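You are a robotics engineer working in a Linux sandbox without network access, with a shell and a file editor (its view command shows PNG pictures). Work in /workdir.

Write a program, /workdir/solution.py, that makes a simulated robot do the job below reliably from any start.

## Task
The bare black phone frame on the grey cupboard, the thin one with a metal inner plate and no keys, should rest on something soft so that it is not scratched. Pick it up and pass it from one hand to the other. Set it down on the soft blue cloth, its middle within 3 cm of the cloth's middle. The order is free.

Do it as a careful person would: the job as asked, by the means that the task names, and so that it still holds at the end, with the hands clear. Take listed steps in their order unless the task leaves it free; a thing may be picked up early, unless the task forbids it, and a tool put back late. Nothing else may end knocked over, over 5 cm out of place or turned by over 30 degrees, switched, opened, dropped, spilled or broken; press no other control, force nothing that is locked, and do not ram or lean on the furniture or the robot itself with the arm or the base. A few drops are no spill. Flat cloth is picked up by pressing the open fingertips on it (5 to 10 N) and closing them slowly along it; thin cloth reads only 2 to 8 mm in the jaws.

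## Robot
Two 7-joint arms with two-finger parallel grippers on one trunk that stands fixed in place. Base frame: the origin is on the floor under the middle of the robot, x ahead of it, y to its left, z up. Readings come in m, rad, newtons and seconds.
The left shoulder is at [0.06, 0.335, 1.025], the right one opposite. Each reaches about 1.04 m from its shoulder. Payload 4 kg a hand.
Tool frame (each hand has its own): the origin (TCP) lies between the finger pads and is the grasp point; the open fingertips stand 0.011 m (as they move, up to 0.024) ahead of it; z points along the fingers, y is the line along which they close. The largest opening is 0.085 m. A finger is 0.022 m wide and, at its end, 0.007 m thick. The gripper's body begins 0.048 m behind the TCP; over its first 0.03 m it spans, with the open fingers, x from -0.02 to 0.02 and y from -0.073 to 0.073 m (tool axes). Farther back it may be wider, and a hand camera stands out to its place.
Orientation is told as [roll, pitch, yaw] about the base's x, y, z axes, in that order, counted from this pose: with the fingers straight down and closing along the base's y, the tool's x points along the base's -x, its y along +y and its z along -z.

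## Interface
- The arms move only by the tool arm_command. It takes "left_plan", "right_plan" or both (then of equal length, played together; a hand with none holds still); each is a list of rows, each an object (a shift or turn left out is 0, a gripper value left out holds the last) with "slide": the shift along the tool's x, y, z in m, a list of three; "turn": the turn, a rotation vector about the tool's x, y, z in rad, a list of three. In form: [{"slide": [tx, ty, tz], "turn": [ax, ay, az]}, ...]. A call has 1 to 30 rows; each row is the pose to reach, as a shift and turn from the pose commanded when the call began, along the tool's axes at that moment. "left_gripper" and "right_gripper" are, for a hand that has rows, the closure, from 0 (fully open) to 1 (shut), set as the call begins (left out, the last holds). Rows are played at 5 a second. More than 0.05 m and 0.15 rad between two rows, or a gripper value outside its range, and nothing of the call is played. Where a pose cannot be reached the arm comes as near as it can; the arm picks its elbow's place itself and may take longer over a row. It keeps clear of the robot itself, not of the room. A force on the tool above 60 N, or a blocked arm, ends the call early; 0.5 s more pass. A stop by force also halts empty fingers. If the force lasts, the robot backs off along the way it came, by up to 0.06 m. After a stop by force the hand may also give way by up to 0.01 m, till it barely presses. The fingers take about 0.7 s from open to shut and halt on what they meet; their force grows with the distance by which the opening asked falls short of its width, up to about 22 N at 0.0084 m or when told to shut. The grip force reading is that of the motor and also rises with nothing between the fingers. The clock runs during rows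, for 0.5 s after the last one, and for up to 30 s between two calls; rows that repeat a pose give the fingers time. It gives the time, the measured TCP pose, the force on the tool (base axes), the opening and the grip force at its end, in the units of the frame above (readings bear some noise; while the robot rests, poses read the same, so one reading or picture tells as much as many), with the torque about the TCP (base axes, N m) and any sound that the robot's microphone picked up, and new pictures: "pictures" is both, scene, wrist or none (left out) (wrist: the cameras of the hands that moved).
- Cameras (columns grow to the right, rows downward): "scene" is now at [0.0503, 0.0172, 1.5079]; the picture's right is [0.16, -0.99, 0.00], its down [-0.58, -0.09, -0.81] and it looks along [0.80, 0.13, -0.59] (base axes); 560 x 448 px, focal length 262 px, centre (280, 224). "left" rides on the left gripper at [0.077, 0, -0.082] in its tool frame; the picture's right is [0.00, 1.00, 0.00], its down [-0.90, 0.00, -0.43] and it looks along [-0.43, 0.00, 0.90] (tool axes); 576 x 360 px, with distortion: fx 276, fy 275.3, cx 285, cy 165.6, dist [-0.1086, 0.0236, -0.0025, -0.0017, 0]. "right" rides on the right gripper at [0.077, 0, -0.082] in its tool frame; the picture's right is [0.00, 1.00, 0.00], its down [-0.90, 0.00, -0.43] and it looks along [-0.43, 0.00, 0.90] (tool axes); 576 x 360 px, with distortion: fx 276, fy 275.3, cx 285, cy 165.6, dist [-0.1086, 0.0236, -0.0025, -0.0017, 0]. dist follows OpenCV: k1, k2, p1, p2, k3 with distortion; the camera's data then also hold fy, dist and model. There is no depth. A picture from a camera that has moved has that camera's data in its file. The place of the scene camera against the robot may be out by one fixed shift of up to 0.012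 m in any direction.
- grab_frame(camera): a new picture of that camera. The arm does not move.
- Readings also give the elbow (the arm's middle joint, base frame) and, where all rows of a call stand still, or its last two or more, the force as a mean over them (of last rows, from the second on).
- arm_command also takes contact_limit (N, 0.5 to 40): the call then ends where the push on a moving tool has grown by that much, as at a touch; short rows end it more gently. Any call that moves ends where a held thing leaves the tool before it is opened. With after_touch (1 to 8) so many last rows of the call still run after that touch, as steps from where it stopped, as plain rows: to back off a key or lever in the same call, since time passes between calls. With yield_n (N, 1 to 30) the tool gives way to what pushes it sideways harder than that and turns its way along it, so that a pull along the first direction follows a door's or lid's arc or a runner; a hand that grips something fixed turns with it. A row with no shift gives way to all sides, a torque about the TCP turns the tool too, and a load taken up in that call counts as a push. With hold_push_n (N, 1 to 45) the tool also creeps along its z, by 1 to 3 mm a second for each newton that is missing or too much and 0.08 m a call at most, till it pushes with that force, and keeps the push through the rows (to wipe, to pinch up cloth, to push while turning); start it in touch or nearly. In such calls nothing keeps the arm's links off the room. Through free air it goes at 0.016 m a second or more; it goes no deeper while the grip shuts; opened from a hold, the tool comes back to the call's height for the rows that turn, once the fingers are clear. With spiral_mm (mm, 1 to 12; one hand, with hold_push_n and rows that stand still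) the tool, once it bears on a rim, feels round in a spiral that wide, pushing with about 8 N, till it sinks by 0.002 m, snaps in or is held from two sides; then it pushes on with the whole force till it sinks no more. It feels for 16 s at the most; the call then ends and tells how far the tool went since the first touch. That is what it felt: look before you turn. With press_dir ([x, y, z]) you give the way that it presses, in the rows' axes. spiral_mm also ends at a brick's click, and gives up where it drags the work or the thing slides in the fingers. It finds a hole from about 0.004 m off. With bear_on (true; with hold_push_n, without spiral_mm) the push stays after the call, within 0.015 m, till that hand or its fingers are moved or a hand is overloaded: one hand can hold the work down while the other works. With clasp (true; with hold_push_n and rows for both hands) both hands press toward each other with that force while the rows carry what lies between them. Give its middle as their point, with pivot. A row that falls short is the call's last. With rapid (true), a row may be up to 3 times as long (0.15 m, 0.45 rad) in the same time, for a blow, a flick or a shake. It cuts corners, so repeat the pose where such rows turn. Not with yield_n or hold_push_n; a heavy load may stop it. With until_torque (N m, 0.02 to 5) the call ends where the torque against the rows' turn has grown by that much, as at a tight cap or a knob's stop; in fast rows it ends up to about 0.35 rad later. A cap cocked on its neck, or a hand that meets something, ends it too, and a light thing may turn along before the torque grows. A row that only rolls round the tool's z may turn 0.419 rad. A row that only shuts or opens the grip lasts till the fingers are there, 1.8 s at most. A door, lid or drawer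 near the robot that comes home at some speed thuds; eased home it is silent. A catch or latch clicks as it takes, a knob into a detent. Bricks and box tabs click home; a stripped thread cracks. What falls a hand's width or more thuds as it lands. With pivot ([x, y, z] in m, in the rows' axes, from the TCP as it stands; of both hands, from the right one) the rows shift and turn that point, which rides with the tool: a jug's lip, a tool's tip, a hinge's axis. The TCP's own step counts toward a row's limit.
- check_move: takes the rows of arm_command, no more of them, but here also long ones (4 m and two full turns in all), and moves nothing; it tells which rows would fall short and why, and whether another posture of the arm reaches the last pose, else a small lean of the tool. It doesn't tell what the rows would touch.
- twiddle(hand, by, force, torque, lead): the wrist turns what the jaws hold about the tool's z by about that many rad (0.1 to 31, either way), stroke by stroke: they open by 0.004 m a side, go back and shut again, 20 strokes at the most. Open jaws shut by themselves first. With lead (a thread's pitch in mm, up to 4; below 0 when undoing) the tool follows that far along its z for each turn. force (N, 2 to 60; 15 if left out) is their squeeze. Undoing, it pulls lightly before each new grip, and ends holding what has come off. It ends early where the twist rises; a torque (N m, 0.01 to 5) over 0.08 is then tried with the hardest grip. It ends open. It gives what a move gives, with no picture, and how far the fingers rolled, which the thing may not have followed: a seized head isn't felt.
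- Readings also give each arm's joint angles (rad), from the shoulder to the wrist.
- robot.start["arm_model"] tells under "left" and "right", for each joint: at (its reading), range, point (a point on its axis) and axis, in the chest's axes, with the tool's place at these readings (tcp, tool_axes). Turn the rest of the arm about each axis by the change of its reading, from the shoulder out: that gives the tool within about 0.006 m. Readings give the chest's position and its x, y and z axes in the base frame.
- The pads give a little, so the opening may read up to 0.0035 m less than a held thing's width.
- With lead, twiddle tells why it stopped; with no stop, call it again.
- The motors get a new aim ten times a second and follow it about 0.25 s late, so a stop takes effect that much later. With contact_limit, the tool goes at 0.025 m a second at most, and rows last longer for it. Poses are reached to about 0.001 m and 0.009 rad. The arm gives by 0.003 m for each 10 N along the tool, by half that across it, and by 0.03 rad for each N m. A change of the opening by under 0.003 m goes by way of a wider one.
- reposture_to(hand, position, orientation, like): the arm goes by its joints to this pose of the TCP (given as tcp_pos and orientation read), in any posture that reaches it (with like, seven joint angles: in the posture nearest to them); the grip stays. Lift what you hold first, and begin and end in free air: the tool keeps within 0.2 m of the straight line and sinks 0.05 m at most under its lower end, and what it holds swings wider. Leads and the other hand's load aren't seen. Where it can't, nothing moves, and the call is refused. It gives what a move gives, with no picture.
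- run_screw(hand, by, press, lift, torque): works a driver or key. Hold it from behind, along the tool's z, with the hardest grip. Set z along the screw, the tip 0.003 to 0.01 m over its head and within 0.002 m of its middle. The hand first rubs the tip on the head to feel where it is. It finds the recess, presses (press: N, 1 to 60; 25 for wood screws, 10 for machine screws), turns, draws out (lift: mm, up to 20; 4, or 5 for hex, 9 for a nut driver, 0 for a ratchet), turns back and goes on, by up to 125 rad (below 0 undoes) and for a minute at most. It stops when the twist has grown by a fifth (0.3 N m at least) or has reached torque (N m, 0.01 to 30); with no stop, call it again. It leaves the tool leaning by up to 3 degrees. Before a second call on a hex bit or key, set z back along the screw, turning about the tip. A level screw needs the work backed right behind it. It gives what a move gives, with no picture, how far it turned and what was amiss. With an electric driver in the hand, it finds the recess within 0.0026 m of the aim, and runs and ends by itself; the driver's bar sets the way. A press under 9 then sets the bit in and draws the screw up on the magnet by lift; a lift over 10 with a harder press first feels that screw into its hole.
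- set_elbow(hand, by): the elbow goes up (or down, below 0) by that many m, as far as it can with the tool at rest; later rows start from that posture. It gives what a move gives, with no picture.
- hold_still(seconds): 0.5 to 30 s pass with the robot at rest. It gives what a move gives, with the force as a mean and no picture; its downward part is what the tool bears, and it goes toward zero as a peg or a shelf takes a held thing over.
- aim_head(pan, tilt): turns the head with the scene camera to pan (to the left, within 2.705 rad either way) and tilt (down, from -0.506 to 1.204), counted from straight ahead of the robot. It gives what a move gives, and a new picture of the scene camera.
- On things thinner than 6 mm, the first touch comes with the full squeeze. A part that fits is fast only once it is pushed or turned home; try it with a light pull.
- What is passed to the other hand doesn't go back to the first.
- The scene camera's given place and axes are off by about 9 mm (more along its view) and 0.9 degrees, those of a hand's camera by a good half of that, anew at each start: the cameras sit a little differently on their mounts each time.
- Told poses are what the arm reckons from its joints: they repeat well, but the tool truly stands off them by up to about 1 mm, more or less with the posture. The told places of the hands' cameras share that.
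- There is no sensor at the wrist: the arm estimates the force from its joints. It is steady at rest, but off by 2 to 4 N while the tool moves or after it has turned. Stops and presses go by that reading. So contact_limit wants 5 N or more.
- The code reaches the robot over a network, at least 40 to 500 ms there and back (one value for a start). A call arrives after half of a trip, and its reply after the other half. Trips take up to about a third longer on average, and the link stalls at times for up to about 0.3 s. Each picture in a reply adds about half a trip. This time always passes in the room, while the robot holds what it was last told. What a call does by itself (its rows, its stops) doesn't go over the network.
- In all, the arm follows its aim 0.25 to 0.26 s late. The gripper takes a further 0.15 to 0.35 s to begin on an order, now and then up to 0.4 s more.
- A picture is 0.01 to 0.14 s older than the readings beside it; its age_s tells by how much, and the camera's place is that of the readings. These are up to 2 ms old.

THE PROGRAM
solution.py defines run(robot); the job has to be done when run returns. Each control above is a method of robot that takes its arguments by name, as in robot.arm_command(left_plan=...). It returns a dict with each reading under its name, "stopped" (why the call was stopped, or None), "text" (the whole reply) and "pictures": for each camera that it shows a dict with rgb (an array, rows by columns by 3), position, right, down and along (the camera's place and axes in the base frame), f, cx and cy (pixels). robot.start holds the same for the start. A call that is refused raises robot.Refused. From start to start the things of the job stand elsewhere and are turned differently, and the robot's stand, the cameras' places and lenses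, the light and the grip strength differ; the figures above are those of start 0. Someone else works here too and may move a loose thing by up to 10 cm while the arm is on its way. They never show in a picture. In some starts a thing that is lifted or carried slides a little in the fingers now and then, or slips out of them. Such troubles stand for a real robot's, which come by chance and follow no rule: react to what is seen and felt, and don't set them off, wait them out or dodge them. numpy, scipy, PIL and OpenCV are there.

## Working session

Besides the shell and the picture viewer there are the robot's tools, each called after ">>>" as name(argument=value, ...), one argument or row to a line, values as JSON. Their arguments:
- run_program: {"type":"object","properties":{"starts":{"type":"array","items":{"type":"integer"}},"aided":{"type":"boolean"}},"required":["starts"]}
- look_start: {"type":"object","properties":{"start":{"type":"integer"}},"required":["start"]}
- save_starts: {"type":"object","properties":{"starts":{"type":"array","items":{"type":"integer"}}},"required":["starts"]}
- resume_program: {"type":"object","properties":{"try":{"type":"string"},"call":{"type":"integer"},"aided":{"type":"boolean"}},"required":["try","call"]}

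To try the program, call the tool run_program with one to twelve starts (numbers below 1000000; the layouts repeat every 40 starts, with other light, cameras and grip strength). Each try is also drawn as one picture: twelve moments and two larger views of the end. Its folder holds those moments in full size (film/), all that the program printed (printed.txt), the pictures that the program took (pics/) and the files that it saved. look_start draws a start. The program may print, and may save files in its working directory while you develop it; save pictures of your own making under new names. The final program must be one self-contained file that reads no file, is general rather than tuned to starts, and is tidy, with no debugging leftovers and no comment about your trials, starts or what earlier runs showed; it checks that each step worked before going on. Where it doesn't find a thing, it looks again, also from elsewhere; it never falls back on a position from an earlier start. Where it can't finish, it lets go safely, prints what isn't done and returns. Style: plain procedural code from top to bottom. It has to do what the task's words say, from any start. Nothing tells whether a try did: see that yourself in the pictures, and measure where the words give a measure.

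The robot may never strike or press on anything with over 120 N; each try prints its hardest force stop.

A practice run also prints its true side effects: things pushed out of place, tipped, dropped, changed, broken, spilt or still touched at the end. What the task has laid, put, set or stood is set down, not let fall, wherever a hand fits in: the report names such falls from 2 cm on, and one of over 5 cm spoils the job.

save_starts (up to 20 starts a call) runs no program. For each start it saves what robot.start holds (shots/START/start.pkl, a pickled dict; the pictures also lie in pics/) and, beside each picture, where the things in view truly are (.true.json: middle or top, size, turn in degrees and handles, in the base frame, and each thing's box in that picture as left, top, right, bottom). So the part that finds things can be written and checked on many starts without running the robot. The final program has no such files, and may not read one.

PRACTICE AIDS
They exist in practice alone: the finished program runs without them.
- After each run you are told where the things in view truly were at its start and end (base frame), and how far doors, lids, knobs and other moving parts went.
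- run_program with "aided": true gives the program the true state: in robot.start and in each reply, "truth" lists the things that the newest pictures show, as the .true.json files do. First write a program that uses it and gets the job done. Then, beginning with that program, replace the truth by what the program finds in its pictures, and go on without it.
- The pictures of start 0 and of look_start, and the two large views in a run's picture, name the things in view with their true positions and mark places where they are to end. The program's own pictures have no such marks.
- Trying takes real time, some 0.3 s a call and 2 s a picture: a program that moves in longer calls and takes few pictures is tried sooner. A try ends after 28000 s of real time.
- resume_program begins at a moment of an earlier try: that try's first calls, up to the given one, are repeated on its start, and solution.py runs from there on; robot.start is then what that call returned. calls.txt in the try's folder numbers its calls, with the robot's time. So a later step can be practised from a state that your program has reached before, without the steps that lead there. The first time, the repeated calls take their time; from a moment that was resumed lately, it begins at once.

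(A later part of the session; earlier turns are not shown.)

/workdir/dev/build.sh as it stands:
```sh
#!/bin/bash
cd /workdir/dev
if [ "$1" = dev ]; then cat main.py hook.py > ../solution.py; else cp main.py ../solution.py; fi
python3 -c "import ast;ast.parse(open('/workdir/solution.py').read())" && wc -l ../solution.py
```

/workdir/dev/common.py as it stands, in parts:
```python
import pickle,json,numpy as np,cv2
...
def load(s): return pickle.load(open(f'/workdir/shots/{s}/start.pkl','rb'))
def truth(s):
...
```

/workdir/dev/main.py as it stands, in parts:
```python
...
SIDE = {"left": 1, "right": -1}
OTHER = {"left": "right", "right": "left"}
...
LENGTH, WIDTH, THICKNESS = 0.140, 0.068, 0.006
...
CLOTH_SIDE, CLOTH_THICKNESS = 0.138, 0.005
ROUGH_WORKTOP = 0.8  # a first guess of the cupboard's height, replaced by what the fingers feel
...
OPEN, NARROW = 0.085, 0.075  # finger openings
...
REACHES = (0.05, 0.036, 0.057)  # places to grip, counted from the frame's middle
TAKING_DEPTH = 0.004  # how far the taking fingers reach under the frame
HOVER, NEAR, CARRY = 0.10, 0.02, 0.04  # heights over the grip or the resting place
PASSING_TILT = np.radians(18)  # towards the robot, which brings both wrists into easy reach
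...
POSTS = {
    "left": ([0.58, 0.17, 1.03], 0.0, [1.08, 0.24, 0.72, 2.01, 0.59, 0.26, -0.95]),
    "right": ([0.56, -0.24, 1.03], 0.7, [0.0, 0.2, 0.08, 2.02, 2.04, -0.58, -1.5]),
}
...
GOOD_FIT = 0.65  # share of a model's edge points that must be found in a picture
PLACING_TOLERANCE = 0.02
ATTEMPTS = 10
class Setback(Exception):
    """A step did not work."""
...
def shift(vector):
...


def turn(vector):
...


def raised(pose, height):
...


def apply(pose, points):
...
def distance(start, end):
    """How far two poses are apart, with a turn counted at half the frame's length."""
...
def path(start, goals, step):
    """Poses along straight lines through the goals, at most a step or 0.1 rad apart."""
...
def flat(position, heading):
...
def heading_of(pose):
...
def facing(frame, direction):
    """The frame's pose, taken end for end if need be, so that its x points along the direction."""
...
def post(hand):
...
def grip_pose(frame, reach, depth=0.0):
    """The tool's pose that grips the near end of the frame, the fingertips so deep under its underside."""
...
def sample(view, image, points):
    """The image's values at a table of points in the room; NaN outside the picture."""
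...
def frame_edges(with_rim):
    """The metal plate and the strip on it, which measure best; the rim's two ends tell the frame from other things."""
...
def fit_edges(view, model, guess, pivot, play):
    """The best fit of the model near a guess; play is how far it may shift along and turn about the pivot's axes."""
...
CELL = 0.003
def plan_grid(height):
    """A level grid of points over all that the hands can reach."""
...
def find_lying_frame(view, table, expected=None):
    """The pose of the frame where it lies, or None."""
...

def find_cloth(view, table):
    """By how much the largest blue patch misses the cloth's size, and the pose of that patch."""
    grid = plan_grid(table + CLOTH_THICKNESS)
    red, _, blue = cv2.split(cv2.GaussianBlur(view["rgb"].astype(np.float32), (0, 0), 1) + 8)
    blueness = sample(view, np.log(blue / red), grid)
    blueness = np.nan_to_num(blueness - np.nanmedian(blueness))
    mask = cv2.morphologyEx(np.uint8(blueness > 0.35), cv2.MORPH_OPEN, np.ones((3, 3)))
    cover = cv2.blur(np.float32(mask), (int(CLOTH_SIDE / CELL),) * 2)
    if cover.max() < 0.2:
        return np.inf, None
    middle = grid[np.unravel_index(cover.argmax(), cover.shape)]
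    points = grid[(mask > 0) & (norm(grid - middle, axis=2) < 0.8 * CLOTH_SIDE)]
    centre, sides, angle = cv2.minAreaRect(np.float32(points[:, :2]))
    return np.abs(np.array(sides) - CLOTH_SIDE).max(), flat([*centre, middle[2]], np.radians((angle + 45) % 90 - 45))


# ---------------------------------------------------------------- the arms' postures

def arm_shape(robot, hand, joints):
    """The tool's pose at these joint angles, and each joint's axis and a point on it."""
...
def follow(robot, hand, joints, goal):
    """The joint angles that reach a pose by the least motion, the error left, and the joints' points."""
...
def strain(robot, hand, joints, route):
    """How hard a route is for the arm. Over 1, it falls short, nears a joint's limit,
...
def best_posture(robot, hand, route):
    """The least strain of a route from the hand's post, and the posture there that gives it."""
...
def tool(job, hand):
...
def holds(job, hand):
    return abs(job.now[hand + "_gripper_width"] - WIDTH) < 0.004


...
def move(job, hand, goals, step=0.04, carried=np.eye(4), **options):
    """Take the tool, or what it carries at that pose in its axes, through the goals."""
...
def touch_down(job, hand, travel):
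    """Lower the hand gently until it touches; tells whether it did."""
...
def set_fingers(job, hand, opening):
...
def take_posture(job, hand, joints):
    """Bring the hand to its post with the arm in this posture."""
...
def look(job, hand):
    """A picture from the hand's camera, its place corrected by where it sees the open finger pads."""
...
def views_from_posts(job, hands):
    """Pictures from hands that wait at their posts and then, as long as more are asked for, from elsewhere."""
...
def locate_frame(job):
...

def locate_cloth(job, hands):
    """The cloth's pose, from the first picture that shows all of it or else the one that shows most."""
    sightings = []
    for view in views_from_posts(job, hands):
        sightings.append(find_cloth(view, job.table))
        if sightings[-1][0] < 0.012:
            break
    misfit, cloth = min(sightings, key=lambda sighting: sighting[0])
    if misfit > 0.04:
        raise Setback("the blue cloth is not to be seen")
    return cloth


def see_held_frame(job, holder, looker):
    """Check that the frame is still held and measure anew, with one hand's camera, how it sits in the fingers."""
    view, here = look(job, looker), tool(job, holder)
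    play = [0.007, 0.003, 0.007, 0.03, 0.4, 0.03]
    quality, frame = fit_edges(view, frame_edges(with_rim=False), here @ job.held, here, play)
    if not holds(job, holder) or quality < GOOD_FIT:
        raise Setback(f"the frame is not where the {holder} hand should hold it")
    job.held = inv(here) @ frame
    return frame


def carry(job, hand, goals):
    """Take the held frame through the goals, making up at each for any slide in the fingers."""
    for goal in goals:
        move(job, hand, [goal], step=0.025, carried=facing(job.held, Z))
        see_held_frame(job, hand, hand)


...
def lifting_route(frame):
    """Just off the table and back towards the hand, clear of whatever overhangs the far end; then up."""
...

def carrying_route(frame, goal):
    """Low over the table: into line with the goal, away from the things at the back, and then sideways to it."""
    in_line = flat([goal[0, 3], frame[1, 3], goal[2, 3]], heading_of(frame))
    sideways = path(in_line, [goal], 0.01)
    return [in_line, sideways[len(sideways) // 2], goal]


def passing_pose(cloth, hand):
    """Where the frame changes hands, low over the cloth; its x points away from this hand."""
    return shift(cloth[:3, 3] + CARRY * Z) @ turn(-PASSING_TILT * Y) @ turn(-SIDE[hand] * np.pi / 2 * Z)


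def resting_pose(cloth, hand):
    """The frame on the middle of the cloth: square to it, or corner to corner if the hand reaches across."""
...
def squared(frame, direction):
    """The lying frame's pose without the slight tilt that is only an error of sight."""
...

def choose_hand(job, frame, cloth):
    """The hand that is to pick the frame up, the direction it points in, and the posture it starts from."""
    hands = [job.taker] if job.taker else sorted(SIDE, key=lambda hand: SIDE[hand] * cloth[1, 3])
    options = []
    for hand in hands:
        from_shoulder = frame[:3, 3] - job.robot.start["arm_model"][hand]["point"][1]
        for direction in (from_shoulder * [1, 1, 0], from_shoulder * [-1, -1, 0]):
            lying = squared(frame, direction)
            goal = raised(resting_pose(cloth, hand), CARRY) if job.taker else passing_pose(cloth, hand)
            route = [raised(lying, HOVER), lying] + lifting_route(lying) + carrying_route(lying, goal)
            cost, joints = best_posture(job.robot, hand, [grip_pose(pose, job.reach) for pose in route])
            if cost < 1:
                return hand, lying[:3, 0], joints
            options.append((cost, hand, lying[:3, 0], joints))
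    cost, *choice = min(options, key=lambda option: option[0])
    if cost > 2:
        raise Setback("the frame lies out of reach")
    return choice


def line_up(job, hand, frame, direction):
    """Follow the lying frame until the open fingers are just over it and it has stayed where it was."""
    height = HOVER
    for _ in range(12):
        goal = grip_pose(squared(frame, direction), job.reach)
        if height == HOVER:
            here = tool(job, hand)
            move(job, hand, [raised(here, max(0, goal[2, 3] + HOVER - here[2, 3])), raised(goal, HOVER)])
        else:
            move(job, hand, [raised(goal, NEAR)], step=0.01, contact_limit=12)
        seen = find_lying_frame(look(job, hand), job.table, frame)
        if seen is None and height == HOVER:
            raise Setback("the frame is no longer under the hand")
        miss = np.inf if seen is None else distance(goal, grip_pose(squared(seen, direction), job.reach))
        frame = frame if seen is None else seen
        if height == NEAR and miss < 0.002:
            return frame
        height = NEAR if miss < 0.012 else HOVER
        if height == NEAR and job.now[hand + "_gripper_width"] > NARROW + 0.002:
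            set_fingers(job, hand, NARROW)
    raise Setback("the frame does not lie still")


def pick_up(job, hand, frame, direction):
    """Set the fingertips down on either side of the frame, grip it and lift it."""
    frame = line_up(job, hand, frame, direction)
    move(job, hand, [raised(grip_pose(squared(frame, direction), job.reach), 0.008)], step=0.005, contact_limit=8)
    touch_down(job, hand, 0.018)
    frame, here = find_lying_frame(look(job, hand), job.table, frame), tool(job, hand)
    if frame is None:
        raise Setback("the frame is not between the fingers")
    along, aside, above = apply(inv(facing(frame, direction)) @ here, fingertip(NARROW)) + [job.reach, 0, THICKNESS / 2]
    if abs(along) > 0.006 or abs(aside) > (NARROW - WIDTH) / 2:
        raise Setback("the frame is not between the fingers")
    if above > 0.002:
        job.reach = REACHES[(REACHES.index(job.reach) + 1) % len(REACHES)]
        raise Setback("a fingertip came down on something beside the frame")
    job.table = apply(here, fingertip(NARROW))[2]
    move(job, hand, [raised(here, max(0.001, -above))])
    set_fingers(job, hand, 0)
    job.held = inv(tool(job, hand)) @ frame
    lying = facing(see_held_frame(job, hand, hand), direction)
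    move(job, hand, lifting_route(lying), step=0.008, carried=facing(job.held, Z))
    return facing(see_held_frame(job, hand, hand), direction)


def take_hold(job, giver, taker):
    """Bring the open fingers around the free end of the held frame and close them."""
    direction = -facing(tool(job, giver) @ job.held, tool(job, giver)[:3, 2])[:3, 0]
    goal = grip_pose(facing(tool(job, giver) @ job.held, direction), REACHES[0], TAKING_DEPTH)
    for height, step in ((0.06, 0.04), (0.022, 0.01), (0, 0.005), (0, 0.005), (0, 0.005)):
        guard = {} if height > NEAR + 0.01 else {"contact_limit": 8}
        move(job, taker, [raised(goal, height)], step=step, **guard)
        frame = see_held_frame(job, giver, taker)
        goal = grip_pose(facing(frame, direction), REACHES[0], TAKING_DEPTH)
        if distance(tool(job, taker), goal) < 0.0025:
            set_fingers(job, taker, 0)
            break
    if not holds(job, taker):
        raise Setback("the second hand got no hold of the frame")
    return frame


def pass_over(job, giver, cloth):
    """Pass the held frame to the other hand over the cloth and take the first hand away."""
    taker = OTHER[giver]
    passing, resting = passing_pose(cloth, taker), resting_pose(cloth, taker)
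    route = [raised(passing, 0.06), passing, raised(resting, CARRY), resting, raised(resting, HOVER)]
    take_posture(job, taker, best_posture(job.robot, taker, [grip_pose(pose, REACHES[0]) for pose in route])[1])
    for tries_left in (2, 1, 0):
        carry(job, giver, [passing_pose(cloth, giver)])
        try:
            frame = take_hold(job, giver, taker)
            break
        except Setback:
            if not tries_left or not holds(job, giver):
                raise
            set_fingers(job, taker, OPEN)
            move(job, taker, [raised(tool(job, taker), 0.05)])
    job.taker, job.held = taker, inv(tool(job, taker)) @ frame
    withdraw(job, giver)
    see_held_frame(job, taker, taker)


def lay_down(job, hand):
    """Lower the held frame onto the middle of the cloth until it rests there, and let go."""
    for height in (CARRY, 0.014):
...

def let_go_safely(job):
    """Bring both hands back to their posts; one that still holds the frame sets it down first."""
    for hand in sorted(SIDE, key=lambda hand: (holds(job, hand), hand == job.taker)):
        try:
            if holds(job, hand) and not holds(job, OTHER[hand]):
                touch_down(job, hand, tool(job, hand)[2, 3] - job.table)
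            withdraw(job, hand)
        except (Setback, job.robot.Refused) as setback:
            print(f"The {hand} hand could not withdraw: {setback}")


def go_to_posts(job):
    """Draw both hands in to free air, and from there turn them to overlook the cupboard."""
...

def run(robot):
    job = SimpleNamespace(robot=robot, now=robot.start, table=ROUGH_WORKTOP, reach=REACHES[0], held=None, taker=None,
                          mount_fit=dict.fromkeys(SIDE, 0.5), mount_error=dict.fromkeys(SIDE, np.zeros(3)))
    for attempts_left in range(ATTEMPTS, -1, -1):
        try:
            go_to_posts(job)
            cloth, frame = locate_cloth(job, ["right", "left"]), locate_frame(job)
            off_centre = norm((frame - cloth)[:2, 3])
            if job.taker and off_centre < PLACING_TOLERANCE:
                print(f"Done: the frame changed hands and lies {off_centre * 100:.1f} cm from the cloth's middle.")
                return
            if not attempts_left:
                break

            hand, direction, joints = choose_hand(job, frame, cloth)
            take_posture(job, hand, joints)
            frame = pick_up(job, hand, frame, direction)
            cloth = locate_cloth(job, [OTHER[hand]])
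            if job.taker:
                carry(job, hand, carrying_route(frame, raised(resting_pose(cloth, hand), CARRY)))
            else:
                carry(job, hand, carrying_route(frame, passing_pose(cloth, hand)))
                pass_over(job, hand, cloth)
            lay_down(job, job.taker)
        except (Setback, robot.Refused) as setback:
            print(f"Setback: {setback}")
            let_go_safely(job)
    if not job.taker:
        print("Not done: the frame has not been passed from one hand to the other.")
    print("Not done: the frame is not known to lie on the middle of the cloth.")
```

```bash
cd /workdir; cut -c1-190 runs/009_start30/notes.txt
```

```text
1 go_to_posts>move left t 1.6 [0.4196, 0.2208, 1.0499] w 0.0853 F [1.7, 0.1, 0.1] el [0.15, 0.36, 1.44] 
2 go_to_posts>move right t 2.5 [0.4202, -0.2203, 1.0493] w 0.0853 F [1.0, 0.1, -0.1] el [0.21, -0.45, 1.4] 
3 go_to_posts>take_posture left t 13.8 [0.5799, 0.1699, 1.0303] w 0.0853 F [1.2, 3.0, -1.6] el [0.12, 0.24, 1.43] 
4 go_to_posts>take_posture>move left t 14.6 [0.5801, 0.1701, 1.0292] w 0.0853 F [0.9, 3.0, -2.4] el [0.11, 0.24, 1.43] 
5 go_to_posts>take_posture right t 26.3 [0.5604, -0.2402, 1.0301] w 0.0853 F [3.1, 0.0, 3.8] el [0.14, -0.34, 1.44] 
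6 go_to_posts>take_posture>move right t 27.0 [0.5597, -0.2404, 1.0299] w 0.0853 F [2.6, 0.4, 3.8] el [0.14, -0.34, 1.44] 
7 locate_cloth>views_from_posts>look right PIC ([0.875, -0.012, 0.803], -90.0, 0, [0.8, 0.806])
      -> find_cloth 0.009 ([0.7735, -0.1725, 0.805], [0.0, 0.0, 0.0])
8 locate_frame>views_from_posts>look left PIC ([0.875, -0.012, 0.803], -90.0, 0, [0.8, 0.806])
      -> find_lying_frame  ([0.8744, -0.0131, 0.8045], [0.4, -0.1, -0.2])
9 take_posture left t 29.9 [0.5802, 0.1697, 1.0303] w 0.0853 F [0.1, 1.5, -2.6] el [0.12, 0.25, 1.43] 
10 take_posture>move left t 30.7 [0.5796, 0.1704, 1.0302] w 0.0853 F [2.4, 1.8, -2.8] el [0.12, 0.26, 1.44] 
11 pick_up>line_up>move left t 33.4 [0.8206, -0.0118, 0.9206] w 0.0853 F [0.5, 3.7, -1.6] el [0.34, 0.12, 1.26] 
12 pick_up>line_up>look left PIC ([0.875, -0.012, 0.803], -90.0, 0, [0.8, 0.806])
      -> find_lying_frame  ([0.875, -0.0127, 0.8031], [2.8, 0.3, -0.4])
13 pick_up>line_up>set_fingers left t 34.8 [0.8207, -0.0115, 0.9204] w 0.0752 F [-0.7, 3.4, -0.7] el [0.34, 0.12, 1.26] 
14 pick_up>line_up>move left t 38.8 [0.8207, -0.0125, 0.8401] w 0.0752 F [2.4, 0.6, -0.8] el [0.35, 0.1, 1.22] 
15 pick_up>line_up>look left PIC ([0.875, -0.012, 0.803], -90.0, 0, [0.8, 0.806])
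      -> find_lying_frame  ([0.8747, -0.0131, 0.8034], [0.4, -0.8, -0.3])
16 pick_up>move left t 40.5 [0.8209, -0.0128, 0.8288] w 0.0752 F [-1.1, -1.4, 0.1] el [0.35, 0.09, 1.21] 
17 pick_up>touch_down left t 44.5 [0.8205, -0.0133, 0.818] w 0.0752 F [0.0, -0.7, 0.8] el [0.36, 0.09, 1.2] stopped in row 17 (left hand): the force on the tool changed by as much as was ask
18 pick_up>look left PIC ([0.875, -0.012, 0.803], -90.0, 0, [0.8, 0.806])
      -> find_lying_frame  ([0.8742, -0.0133, 0.8035], [1.2, -0.4, -0.2])
19 pick_up>move left t 45.6 [0.8206, -0.0121, 0.8188] w 0.0752 F [0.0, -0.1, -0.9] el [0.36, 0.09, 1.2] 
20 pick_up>set_fingers left t 47.3 [0.8205, -0.0122, 0.82] w 0.068 F [0.2, 0.5, 1.9] el [0.36, 0.09, 1.2] 
21 pick_up>see_held_frame>look left PIC ([0.875, -0.012, 0.803], -90.0, 0, [0.8, 0.806])
      -> see_held_frame  ([0.8746, -0.0131, 0.8035], [0.2, -0.7, -0.4])
22 pick_up>move left t 50.0 [0.7954, -0.0119, 0.8585] w 0.068 F [0.1, 0.7, -2.4] el [0.33, 0.09, 1.24] 
23 pick_up>see_held_frame>look left PIC ([0.85, -0.012, 0.84], -90.0, 0, [0.837, 0.844])
      -> see_held_frame  ([0.8496, -0.0131, 0.8411], [0.6, -0.2, -0.5])
24 locate_cloth>views_from_posts>look right PIC ([0.85, -0.012, 0.84], -90.0, 0, [0.837, 0.844])
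      -> find_cloth 0.009 ([0.7735, -0.1725, 0.8047], [0.0, 0.0, 0.0])
25 carry>move left t 51.8 [0.7194, -0.0117, 0.8626] w 0.068 F [1.1, -0.7, -0.7] el [0.27, 0.06, 1.28] 
26 carry>see_held_frame>look left PIC ([0.774, -0.012, 0.844], -90.0, 1, [0.84, 0.847])
      -> see_held_frame  ([0.7737, -0.013, 0.8443], [0.1, -0.2, -0.5])
27 carry>move left t 54.7 [0.7365, -0.0618, 0.859] w 0.068 F [1.2, 0.5, -0.9] el [0.38, 0.22, 1.28] 
28 carry>see_held_frame>look left PIC ([0.775, -0.103, 0.842], -140.0, 10, [0.832, 0.852])
      -> see_held_frame  ([0.7736, -0.103, 0.8428], [10.4, -1.4, -50.3])
29 carry>move left t 57.5 [0.7684, -0.118, 0.861] w 0.068 F [-1.1, -0.6, -0.7] el [0.43, 0.2, 1.18] 
30 carry>see_held_frame>look left PIC ([0.775, -0.173, 0.844], -180.0, 17, [0.831, 0.858])
      -> see_held_frame  ([0.7732, -0.1734, 0.8446], [17.9, -0.0, -89.8])
31 pass_over>take_posture>move right t 58.5 [0.5603, -0.2404, 1.0297] w 0.0853 F [4.3, 0.8, 5.0] el [0.14, -0.34, 1.44] 
32 pass_over>carry>move left t 59.2 [0.7689, -0.117, 0.8609] w 0.068 F [-0.8, -1.3, -2.7] el [0.43, 0.2, 1.18] 
33 pass_over>carry>see_held_frame>look left PIC ([0.774, -0.172, 0.843], 180.0, 17, [0.83, 0.857])
      -> see_held_frame  ([0.7731, -0.1721, 0.8439], [18.0, 0.2, -90.3])
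34 pass_over>take_hold>move right t 62.0 [0.7688, -0.2266, 0.9166] w 0.0853 F [1.9, 1.0, 4.1] el [0.41, -0.39, 1.24] 
35 pass_over>take_hold>see_held_frame>look right PIC ([0.774, -0.172, 0.844], 180.0, 17, [0.83, 0.857])
      -> see_held_frame  ([0.774, -0.1723, 0.8432], [17.5, 0.9, -89.4])
36 pass_over>take_hold>move right t 64.4 [0.7708, -0.2266, 0.8765] w 0.0853 F [1.7, 0.9, -0.1] el [0.43, -0.4, 1.22] 
37 pass_over>take_hold>see_held_frame>look right PIC ([0.774, -0.172, 0.843], 180.0, 17, [0.83, 0.857])
      -> see_held_frame  ([0.774, -0.1723, 0.8442], [17.2, 0.1, -89.5])
38 pass_over>take_hold>move right t 66.2 [0.7708, -0.2271, 0.8559] w 0.0853 F [-1.0, -0.2, 0.3] el [0.43, -0.4, 1.2] 
39 pass_over>take_hold>see_held_frame>look right PIC ([0.774, -0.172, 0.843], 180.0, 17, [0.83, 0.857])
      -> see_held_frame  ([0.7735, -0.1724, 0.8443], [17.5, 0.1, -89.5])
40 pass_over>take_hold>set_fingers right t 68.2 [0.7703, -0.2272, 0.8569] w 0.068 F [-1.1, -0.7, 0.2] el [0.43, -0.4, 1.21] 
41 pass_over>withdraw>set_fingers left t 69.4 [0.769, -0.1171, 0.8611] w 0.0778 F [-0.8, -1.0, -1.6] el [0.43, 0.2, 1.18] 
42 pass_over>withdraw>move left t 70.3 [0.7689, -0.1168, 0.8998] w 0.0778 F [-0.2, -1.2, -0.8] el [0.42, 0.2, 1.2] 
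43 pass_over>withdraw>move left t 74.5 [0.5799, 0.1706, 1.0286] w 0.0853 F [0.2, -0.2, -1.0] el [0.12, 0.26, 1.44] 
44 pass_over>see_held_frame>look right PIC ([0.775, -0.172, 0.843], -180.0, 17, [0.829, 0.856])
      -> see_held_frame  ([0.7739, -0.1719, 0.8433], [17.2, 0.2, -89.2])
45 lay_down>locate_cloth>views_from_posts>look left PIC ([0.775, -0.172, 0.843], -180.0, 17, [0.829, 0.856])
      -> find_cloth 0.003 ([0.769, -0.1695, 0.8047], [0.0, 0.0, 0.0])
46 lay_down>carry>move right t 78.9 [0.715, -0.169, 0.8625] w 0.068 F [2.2, -2.1, 0.6] el [0.3, -0.16, 1.33] 
47 lay_down>carry>see_held_frame>look right PIC ([0.771, -0.169, 0.846], 89.0, 2, [0.84, 0.852])
      -> see_held_frame  ([0.7698, -0.1689, 0.8458], [0.2, -2.1, 179.8])
48 lay_down>locate_cloth>views_from_posts>look left PIC ([0.771, -0.169, 0.846], 89.0, 2, [0.84, 0.851])
      -> find_cloth 0.057 ([0.7705, -0.1425, 0.8047], [0.0, 0.0, 0.0])
49 lay_down>locate_cloth>views_from_posts>move left t 80.5 [0.6302, 0.0996, 0.9902] w 0.0853 F [0.1, 0.9, -1.4] el [0.18, 0.19, 1.4] 
50 lay_down>locate_cloth>views_from_posts>look left PIC ([0.77, -0.17, 0.845], 89.0, 2, [0.839, 0.851])
51 lay_down>locate_cloth>views_from_posts>move left t 81.8 [0.5795, 0.171, 1.0298] w 0.0853 F [0.4, 0.5, -0.4] el [0.12, 0.26, 1.44] 
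      -> find_cloth 0.066 ([0.7705, -0.138, 0.8047], [0.0, 0.0, 0.0])
52 lay_down>locate_cloth>views_from_posts>move left t 83.0 [0.5799, 0.2096, 1.1107] w 0.0853 F [0.0, 1.0, -0.7] el [0.09, 0.31, 1.44] 
53 lay_down>locate_cloth>views_from_posts>look left PIC ([0.77, -0.17, 0.845], 89.0, 2, [0.839, 0.851])
54 lay_down>locate_cloth>views_from_posts>move left t 84.3 [0.5807, 0.1708, 1.0294] w 0.0853 F [-0.3, 1.0, -0.2] el [0.13, 0.26, 1.44] 
      -> find_cloth 0.066 ([0.7705, -0.135, 0.8047], [0.0, 0.0, 0.0])
55 let_go_safely>touch_down right t 90.9 [0.7145, -0.1696, 0.8321] w 0.068 F [-0.2, 0.4, 0.1] el [0.31, -0.15, 1.31] 
56 let_go_safely>touch_down right t 94.0 [0.7147, -0.1696, 0.8237] w 0.068 F [1.1, -0.9, 0.7] el [0.32, -0.14, 1.3] stopped in row 13 (right hand): the force on the tool changed by as much a
57 let_go_safely>withdraw>set_fingers right t 95.4 [0.7144, -0.1691, 0.8231] w 0.0767 F [1.1, -1.3, 0.0] el [0.32, -0.14, 1.3] 
58 let_go_safely>withdraw>move right t 96.9 [0.7146, -0.1706, 0.8992] w 0.0767 F [0.7, -0.8, -0.9] el [0.28, -0.18, 1.35] 
59 let_go_safely>withdraw>move right t 99.5 [0.5585, -0.2402, 1.0293] w 0.0853 F [0.8, -0.7, -0.2] el [0.16, -0.56, 1.37] 
60 locate_cloth>views_from_posts>look right PIC ([0.77, -0.17, 0.808], 90.0, 0, [0.805, 0.811])
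      -> find_cloth 0.006 ([0.772, -0.1725, 0.8047], [0.0, 0.0, 0.0])
61 locate_frame>views_from_posts>look left PIC ([0.77, -0.17, 0.808], 90.0, 0, [0.805, 0.811])
      -> find_lying_frame  ([0.7686, -0.1708, 0.8086], [0.0, 0.3, 179.5])
```

View /workdir/runs/009_start30/film.png

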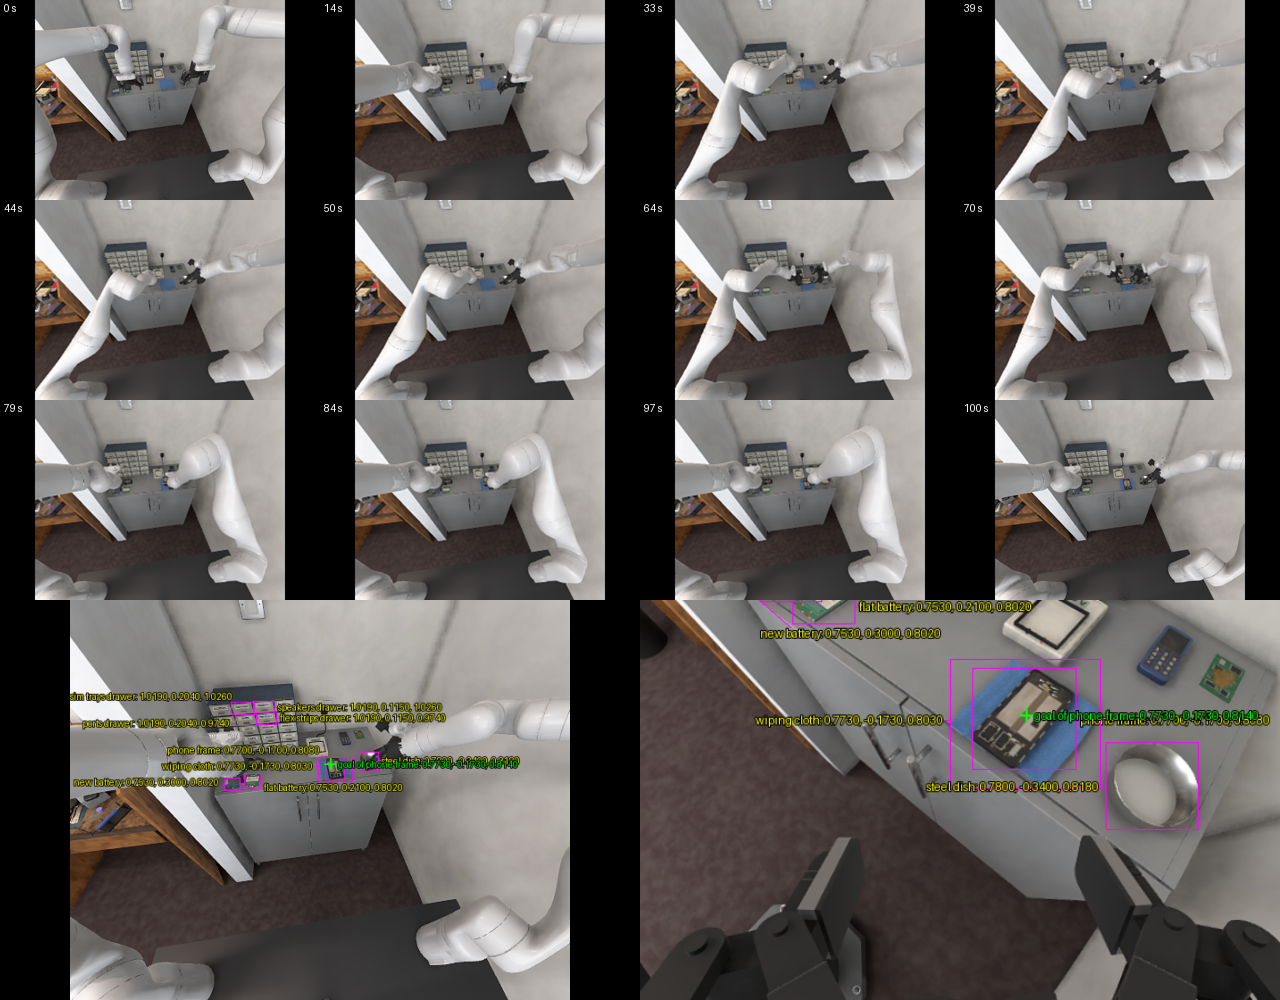

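```bash
cd /workdir/dev; python3 - <<'E'
s=open('main.py').read()
def between(a,b,new):
    global s
    i=s.index(a); j=s.index(b,i); s=s[:i]+new+s[j:]
def rep(a,b):
    global s
    assert s.count(a)==1,(a,s.count(a)); s=s.replace(a,b)
between("def find_cloth","# ---------------------------------------------------------------- the arms",'''def find_cloth(view, table, last):
    """The cloth's pose, or None. If it shows only in part, it has moved no more than that part proves."""
    grid = plan_grid(table + CLOTH_THICKNESS)
    red, _, blue = cv2.split(cv2.GaussianBlur(view["rgb"].astype(np.float32), (0, 0), 1) + 8)
    blueness = sample(view, np.log(blue / red), grid)
    mask = np.nan_to_num(blueness - np.nanmedian(blueness)) > 0.35
    if last is not None:
        mask &= norm(grid - last[:3, 3], axis=2) < 0.2
    mask = cv2.morphologyEx(np.uint8(mask), cv2.MORPH_OPEN, np.ones((3, 3)))
    cover = cv2.blur(np.float32(mask), (int(CLOTH_SIDE / CELL),) * 2)
    if cover.max() < 0.1:
        return None
    middle = grid[np.unravel_index(cover.argmax(), cover.shape)]
    points = grid[(mask > 0) & (norm(grid - middle, axis=2) < 0.9 * CLOTH_SIDE)]
    centre, sides, angle = cv2.minAreaRect(np.float32(points[:, :2]))
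    if np.abs(np.array(sides) - CLOTH_SIDE).max() < 0.015:
        return flat([*centre, middle[2]], np.radians((angle + 45) % 90 - 45))
    if last is None:
        return None
    points = apply(inv(last), points)
    centre, slack = (points.max(axis=0) + points.min(axis=0)) / 2, np.maximum(CLOTH_SIDE - np.ptp(points, axis=0), 0) / 2
    return last @ shift(centre - np.clip(centre, -slack, slack))


''')
between("def locate_cloth","def see_held_frame",'''def locate_cloth(job, views):
    for view in views:
        cloth = find_cloth(view, job.table, job.cloth)
        if cloth is not None:
            job.cloth = cloth
            return
    raise Setback("the blue cloth is not to be seen")


''')
between("def see_held_frame","def carry(",'''def see_held_frame(job, holder, looker):
    """Check that the frame is still held and measure anew, with one hand's camera, how it sits in the fingers."""
    if not holds(job, holder):
        raise Setback(f"the frame is not in the {holder} hand")
    view, here = look(job, looker), tool(job, holder)
    play = [0.007, 0.003, 0.007, 0.03, 0.4, 0.03]
    quality, frame = fit_edges(view, frame_edges(with_rim=False), here @ job.held, here, play)
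    if quality > GOOD_FIT:
        job.held = inv(here) @ frame
    return here @ job.held


''')
rep('''    return abs(job.now[hand + "_gripper_width"] - WIDTH) < 0.004''','''    return WIDTH / 2 < job.now[hand + "_gripper_width"] < WIDTH + 0.003''')
rep("def choose_hand(job, frame, cloth):","def choose_hand(job, frame):")
rep('''key=lambda hand: SIDE[hand] * cloth[1, 3])''','''key=lambda hand: SIDE[hand] * job.cloth[1, 3])''')
rep('''            goal = raised(resting_pose(cloth, hand), CARRY) if job.taker else passing_pose(cloth, hand)
            route = [raised(lying, HOVER), lying] + lifting_route(lying) + carrying_route(lying, goal)''','''            route = [raised(lying, HOVER), lying] + lifting_route(lying) + carrying_route(job, hand, lying)''')
between("def carrying_route","def passing_pose",'''def carrying_route(job, hand, frame):
    """Low over the table: into line with the cloth, away from the things at the back, and then sideways over it."""
    goal = raised(resting_pose(job.cloth, hand), CARRY) if job.taker else passing_pose(job.cloth, hand)
    in_line = flat([goal[0, 3], frame[1, 3], goal[2, 3]], heading_of(frame))
    sideways = path(in_line, [goal], 0.01)
    return [in_line, sideways[len(sideways) // 2], goal]


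''')
between("def line_up","def pick_up",'''def line_up(job, hand, frame, direction):
    """Follow the lying frame down, stage by stage, until the fingertips are just over it and it lies still."""
    height = HOVER
    for _ in range(15):
        goal, here = grip_pose(squared(frame, direction), job.reach), tool(job, hand)
        if height == HOVER:
            move(job, hand, [raised(here, max(0, goal[2, 3] + HOVER - here[2, 3])), raised(goal, HOVER)])
        else:
            move(job, hand, [raised(goal, height)], step=0.005, contact_limit=10,
                 **{hand + "_gripper": 1 - NARROW / OPEN})
        seen = find_lying_frame(look(job, hand), job.table, frame)
        if seen is None and height == HOVER:
            raise Setback("the frame is no longer under the hand")
        miss = np.inf if seen is None else distance(goal, grip_pose(squared(seen, direction), job.reach))
        frame = frame if seen is None else seen
        if height == LOW and miss < 0.002:
            return frame
        height = HOVER if miss > 0.02 else NEAR if height == HOVER or miss > 0.004 else LOW
    raise Setback("the frame does not lie still")


''')
rep('''    move(job, hand, [raised(grip_pose(squared(frame, direction), job.reach), 0.008)], step=0.005, contact_limit=8)
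''','')
rep("HOVER, NEAR, CARRY = 0.10, 0.02, 0.04","HOVER, CARRY, NEAR, LOW = 0.10, 0.04, 0.025, 0.008")
between("def take_hold","def let_go_safely",'''def take_hold(job, giver, taker):
    """Bring the open fingers down around the free end of the held frame and close them."""
    frame, direction = tool(job, giver) @ job.held, tool(job, taker)[:3, 2] * X - SIDE[taker] * Y
    for height in (0.06, NEAR, 0, 0, 0):
        goal = grip_pose(facing(frame, direction), REACHES[0], TAKING_DEPTH - height)
        move(job, taker, [goal], **({} if height > NEAR else {"step": 0.005, "contact_limit": 10}))
        frame = see_held_frame(job, giver, taker)
        if distance(tool(job, taker), grip_pose(facing(frame, direction), REACHES[0], TAKING_DEPTH)) < 0.0025:
            set_fingers(job, taker, 0)
            break
    if not holds(job, taker):
        raise Setback("the second hand got no hold of the frame")
    return frame


def pass_over(job, giver):
    """Pass the held frame to the other hand over the cloth and take the first hand away."""
    taker = OTHER[giver]
    passing, resting = passing_pose(job.cloth, taker), resting_pose(job.cloth, taker)
    route = [passing @ shift(0.06 * Z), passing, raised(resting, CARRY), resting, raised(resting, HOVER)]
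    take_posture(job, taker, best_posture(job.robot, taker, [grip_pose(pose, REACHES[0]) for pose in route])[1])
    for tries_left in (2, 1, 0):
        carry(job, giver, [passing_pose(job.cloth, giver)])
        try:
            frame = take_hold(job, giver, taker)
            break
        except Setback:
            if not tries_left or not holds(job, giver):
                raise
            set_fingers(job, taker, OPEN)
            move(job, taker, [raised(tool(job, taker), 0.05)])
    set_fingers(job, giver, OPEN)
    if not holds(job, taker):
        raise Setback("the frame fell as the first hand let go")
    job.taker, job.held = taker, inv(tool(job, taker)) @ frame
    withdraw(job, giver)
    see_held_frame(job, taker, taker)


def lay_down(job, hand):
    """Lower the held frame onto the middle of the cloth until it rests there, and let go."""
    for _ in range(4):
        cloth = job.cloth
        carry(job, hand, [raised(resting_pose(cloth, hand), CARRY)])
        locate_cloth(job, [look(job, hand)])
        if distance(cloth, job.cloth) < 0.01:
            break
    resting = resting_pose(job.cloth, hand)
    carry(job, hand, [raised(resting, NEAR), raised(resting, 0.012) @ turn(0.02 * Y)])
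    for _ in range(3):
        touch_down(job, hand, 0.02)
        if see_held_frame(job, hand, hand)[2, 3] < resting[2, 3] + 0.007:
            withdraw(job, hand)
            return
    raise Setback("the frame does not come to rest on the cloth")


def withdraw(job, hand):
    """Open the fingers, lift the hand clear and bring it back to its post."""
    here = tool(job, hand)
    if distance(here, post(hand)) < 0.01:
        return
    if job.now[hand + "_gripper_width"] < NARROW - 0.002:
        set_fingers(job, hand, NARROW + 0.002)
    move(job, hand, [raised(here, max(0, job.table + HOVER + NEAR - here[2, 3]))], step=0.02)
    set_fingers(job, hand, OPEN)
    if strain(job.robot, hand, np.array(job.now[hand + "_joint angles"]), [post(hand)]) < 0.7:
        move(job, hand, [post(hand)])
    else:
        take_posture(job, hand, POSTS[hand][2])


''')
between("def run(robot)","    if not job.taker:\n        print",'''def run(robot):
    job = SimpleNamespace(
        robot=robot,
        now=robot.start,  # the latest readings
        mount_error=dict.fromkeys(SIDE, np.zeros(3)),  # of each hand's camera, in the tool's axes
        mount_fit=dict.fromkeys(SIDE, 0.5),  # how well the pads were seen when that was measured
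        table=ROUGH_WORKTOP,
        cloth=None,  # its pose when last seen
        reach=REACHES[0],
        held=None,  # the frame's pose in the axes of the hand that holds it
        taker=None)  # the hand that the frame was passed to; only this one handles it from then on
    for attempts_left in range(ATTEMPTS, -1, -1):
        try:
            go_to_posts(job)
            locate_cloth(job, views_from_posts(job, ["right", "left"]))
            frame = locate_frame(job)
            off_centre = norm((frame - job.cloth)[:2, 3])
            if job.taker and off_centre < PLACING_TOLERANCE:
                print(f"Done: the frame changed hands and lies {off_centre * 100:.1f} cm from the cloth's middle.")
                return
            if not attempts_left:
                break

            hand, direction, joints = choose_hand(job, frame)
            take_posture(job, hand, joints)
            frame = pick_up(job, hand, frame, direction)
            locate_cloth(job, views_from_posts(job, [OTHER[hand]]))
            carry(job, hand, carrying_route(job, hand, frame))
            if not job.taker:
                pass_over(job, hand)
            lay_down(job, job.taker)
        except (Setback, robot.Refused) as setback:
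            print(f"Setback: {setback}")
            let_go_safely(job)
''')
rep("tool(job, taker)[:3, 2] * X - SIDE[taker] * Y","-SIDE[taker] * Y")
open('main.py','w').write(s)
E
./build.sh dev; cat > jp.py <<'E'
# how far do joint-space returns to the post stray?
from main import *
from common import load
st=load(0); robot=SimpleNamespace(start=st)
np.set_printoptions(precision=3,suppress=True,linewidth=200)
def go(hand,q,route):
    for p in path(arm_shape(robot,hand,q)[0],route,.04): q=follow(robot,hand,q,p)[0]
    return q
def report(tag,hand,q):
    s=strain(robot,hand,q,[post(hand)])
    u=follow(robot,hand,np.array(POSTS[hand][2]),post(hand))[0]
    S=[arm_shape(robot,hand,q+(u-q)*k) for k in np.linspace(0,1,21)]
    P=np.array([a[0][:3,3] for a in S]); E=np.array([a[2][3] for a in S]); d=P[-1]-P[0]; d/=norm(d)
    print(tag,hand,'strain %.2f'%s,'dq %.1f'%np.abs(u-q).max(),'dev %.3f'%norm(np.cross(P-P[0],d),axis=1).max(),'dx+ %.3f'%(P[:,0].max()-P[0,0]),'dz- %.3f'%(P[:,2].min()-P[0,2]),'elbow y',E[:,1].min().round(2),E[:,1].max().round(2))
for cx in(.674,.774):
  for cy in(-.073,-.173):
    cloth=flat([cx,cy,.805],0); job=SimpleNamespace(cloth=cloth,taker=None)
    for dx,dy in((0,.14),(0,.32),(.1,.16),(.1,.3)):
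        lying=flat([cx+dx,cy+dy,.803],0); hand='left'
        route = [grip_pose(p,.05) for p in [raised(lying, HOVER), lying] + lifting_route(lying) + carrying_route(job,hand,lying)]
        c,q=best_posture(robot,hand,route); report((cx,cy,dx,dy),hand,go(hand,q,route+[raised(route[-1],.06)]))
    for taker in('right','left'):
        passing, resting = passing_pose(cloth, taker), resting_pose(cloth, taker)
        route = [grip_pose(p,.05) for p in [passing@shift(.06*Z), passing, raised(resting, CARRY), resting, raised(resting, HOVER)]]
        c,q=best_posture(robot,taker,route); report((cx,cy,'taker %.2f'%c),taker,go(taker,q,route))
E
python3 jp.py
```

```text
716 ../solution.py
(0.674, -0.073, 0, 0.14) left strain 0.07 dq 1.5 dev 0.149 dx+ 0.065 dz- 0.000 elbow y 0.13 0.24
(0.674, -0.073, 0, 0.32) left strain 0.10 dq 1.4 dev 0.140 dx+ 0.058 dz- 0.000 elbow y 0.16 0.24
(0.674, -0.073, 0.1, 0.16) left strain 0.14 dq 1.4 dev 0.142 dx+ 0.059 dz- 0.000 elbow y 0.15 0.24
(0.674, -0.073, 0.1, 0.3) left strain 0.09 dq 1.3 dev 0.130 dx+ 0.051 dz- 0.000 elbow y 0.18 0.24
(0.674, -0.073, 'taker 0.23') right strain 3.09 dq 2.4 dev 0.106 dx+ 0.070 dz- 0.000 elbow y -0.34 -0.09
(0.674, -0.073, 'taker 0.44') left strain 0.49 dq 1.2 dev 0.039 dx+ 0.011 dz- 0.000 elbow y 0.21 0.25
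(0.674, -0.173, 0, 0.14) left strain 0.69 dq 1.3 dev 0.151 dx+ 0.060 dz- 0.000 elbow y 0.1 0.24
(0.674, -0.173, 0, 0.32) left strain 0.69 dq 1.3 dev 0.152 dx+ 0.061 dz- 0.000 elbow y 0.1 0.24
(0.674, -0.173, 0.1, 0.16) left strain 0.69 dq 1.3 dev 0.147 dx+ 0.057 dz- 0.000 elbow y 0.11 0.24
(0.674, -0.173, 0.1, 0.3) left strain 0.69 dq 1.2 dev 0.143 dx+ 0.054 dz- 0.000 elbow y 0.12 0.24
(0.674, -0.173, 'taker 0.57') right strain 3.21 dq 2.4 dev 0.096 dx+ 0.052 dz- 0.000 elbow y -0.34 -0.18
(0.674, -0.173, 'taker 1.08') left strain 0.89 dq 1.2 dev 0.085 dx+ 0.031 dz- 0.000 elbow y 0.1 0.24
(0.774, -0.073, 0, 0.14) left strain 0.14 dq 1.4 dev 0.161 dx+ 0.014 dz- 0.000 elbow y 0.18 0.24
(0.774, -0.073, 0, 0.32) left strain 0.09 dq 1.5 dev 0.157 dx+ 0.010 dz- 0.000 elbow y 0.18 0.24
(0.774, -0.073, 0.1, 0.16) left strain 0.06 dq 1.5 dev 0.156 dx+ 0.009 dz- 0.000 elbow y 0.18 0.25
(0.774, -0.073, 0.1, 0.3) left strain 0.28 dq 1.6 dev 0.150 dx+ 0.003 dz- 0.000 elbow y 0.18 0.26
(0.774, -0.073, 'taker 0.27') right strain 3.42 dq 1.8 dev 0.111 dx+ 0.031 dz- 0.000 elbow y -0.34 -0.12
(0.774, -0.073, 'taker 0.30') left strain 0.31 dq 1.4 dev 0.090 dx+ 0.000 dz- 0.000 elbow y 0.18 0.24
(0.774, -0.173, 0, 0.14) left strain 0.09 dq 1.5 dev 0.166 dx+ 0.003 dz- 0.000 elbow y 0.15 0.24
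(0.774, -0.173, 0, 0.32) left strain 0.14 dq 1.5 dev 0.168 dx+ 0.005 dz- 0.000 elbow y 0.15 0.24
(0.774, -0.173, 0.1, 0.16) left strain 0.09 dq 1.5 dev 0.167 dx+ 0.003 dz- 0.000 elbow y 0.15 0.24
(0.774, -0.173, 0.1, 0.3) left strain 0.28 dq 1.6 dev 0.160 dx+ 0.000 dz- 0.000 elbow y 0.16 0.24
(0.774, -0.173, 'taker 0.61') right strain 3.41 dq 1.9 dev 0.089 dx+ 0.016 dz- 0.000 elbow y -0.34 -0.19
(0.774, -0.173, 'taker 0.67') left strain 0.57 dq 1.5 dev 0.116 dx+ 0.001 dz- 0.000 elbow y 0.12 0.24
```

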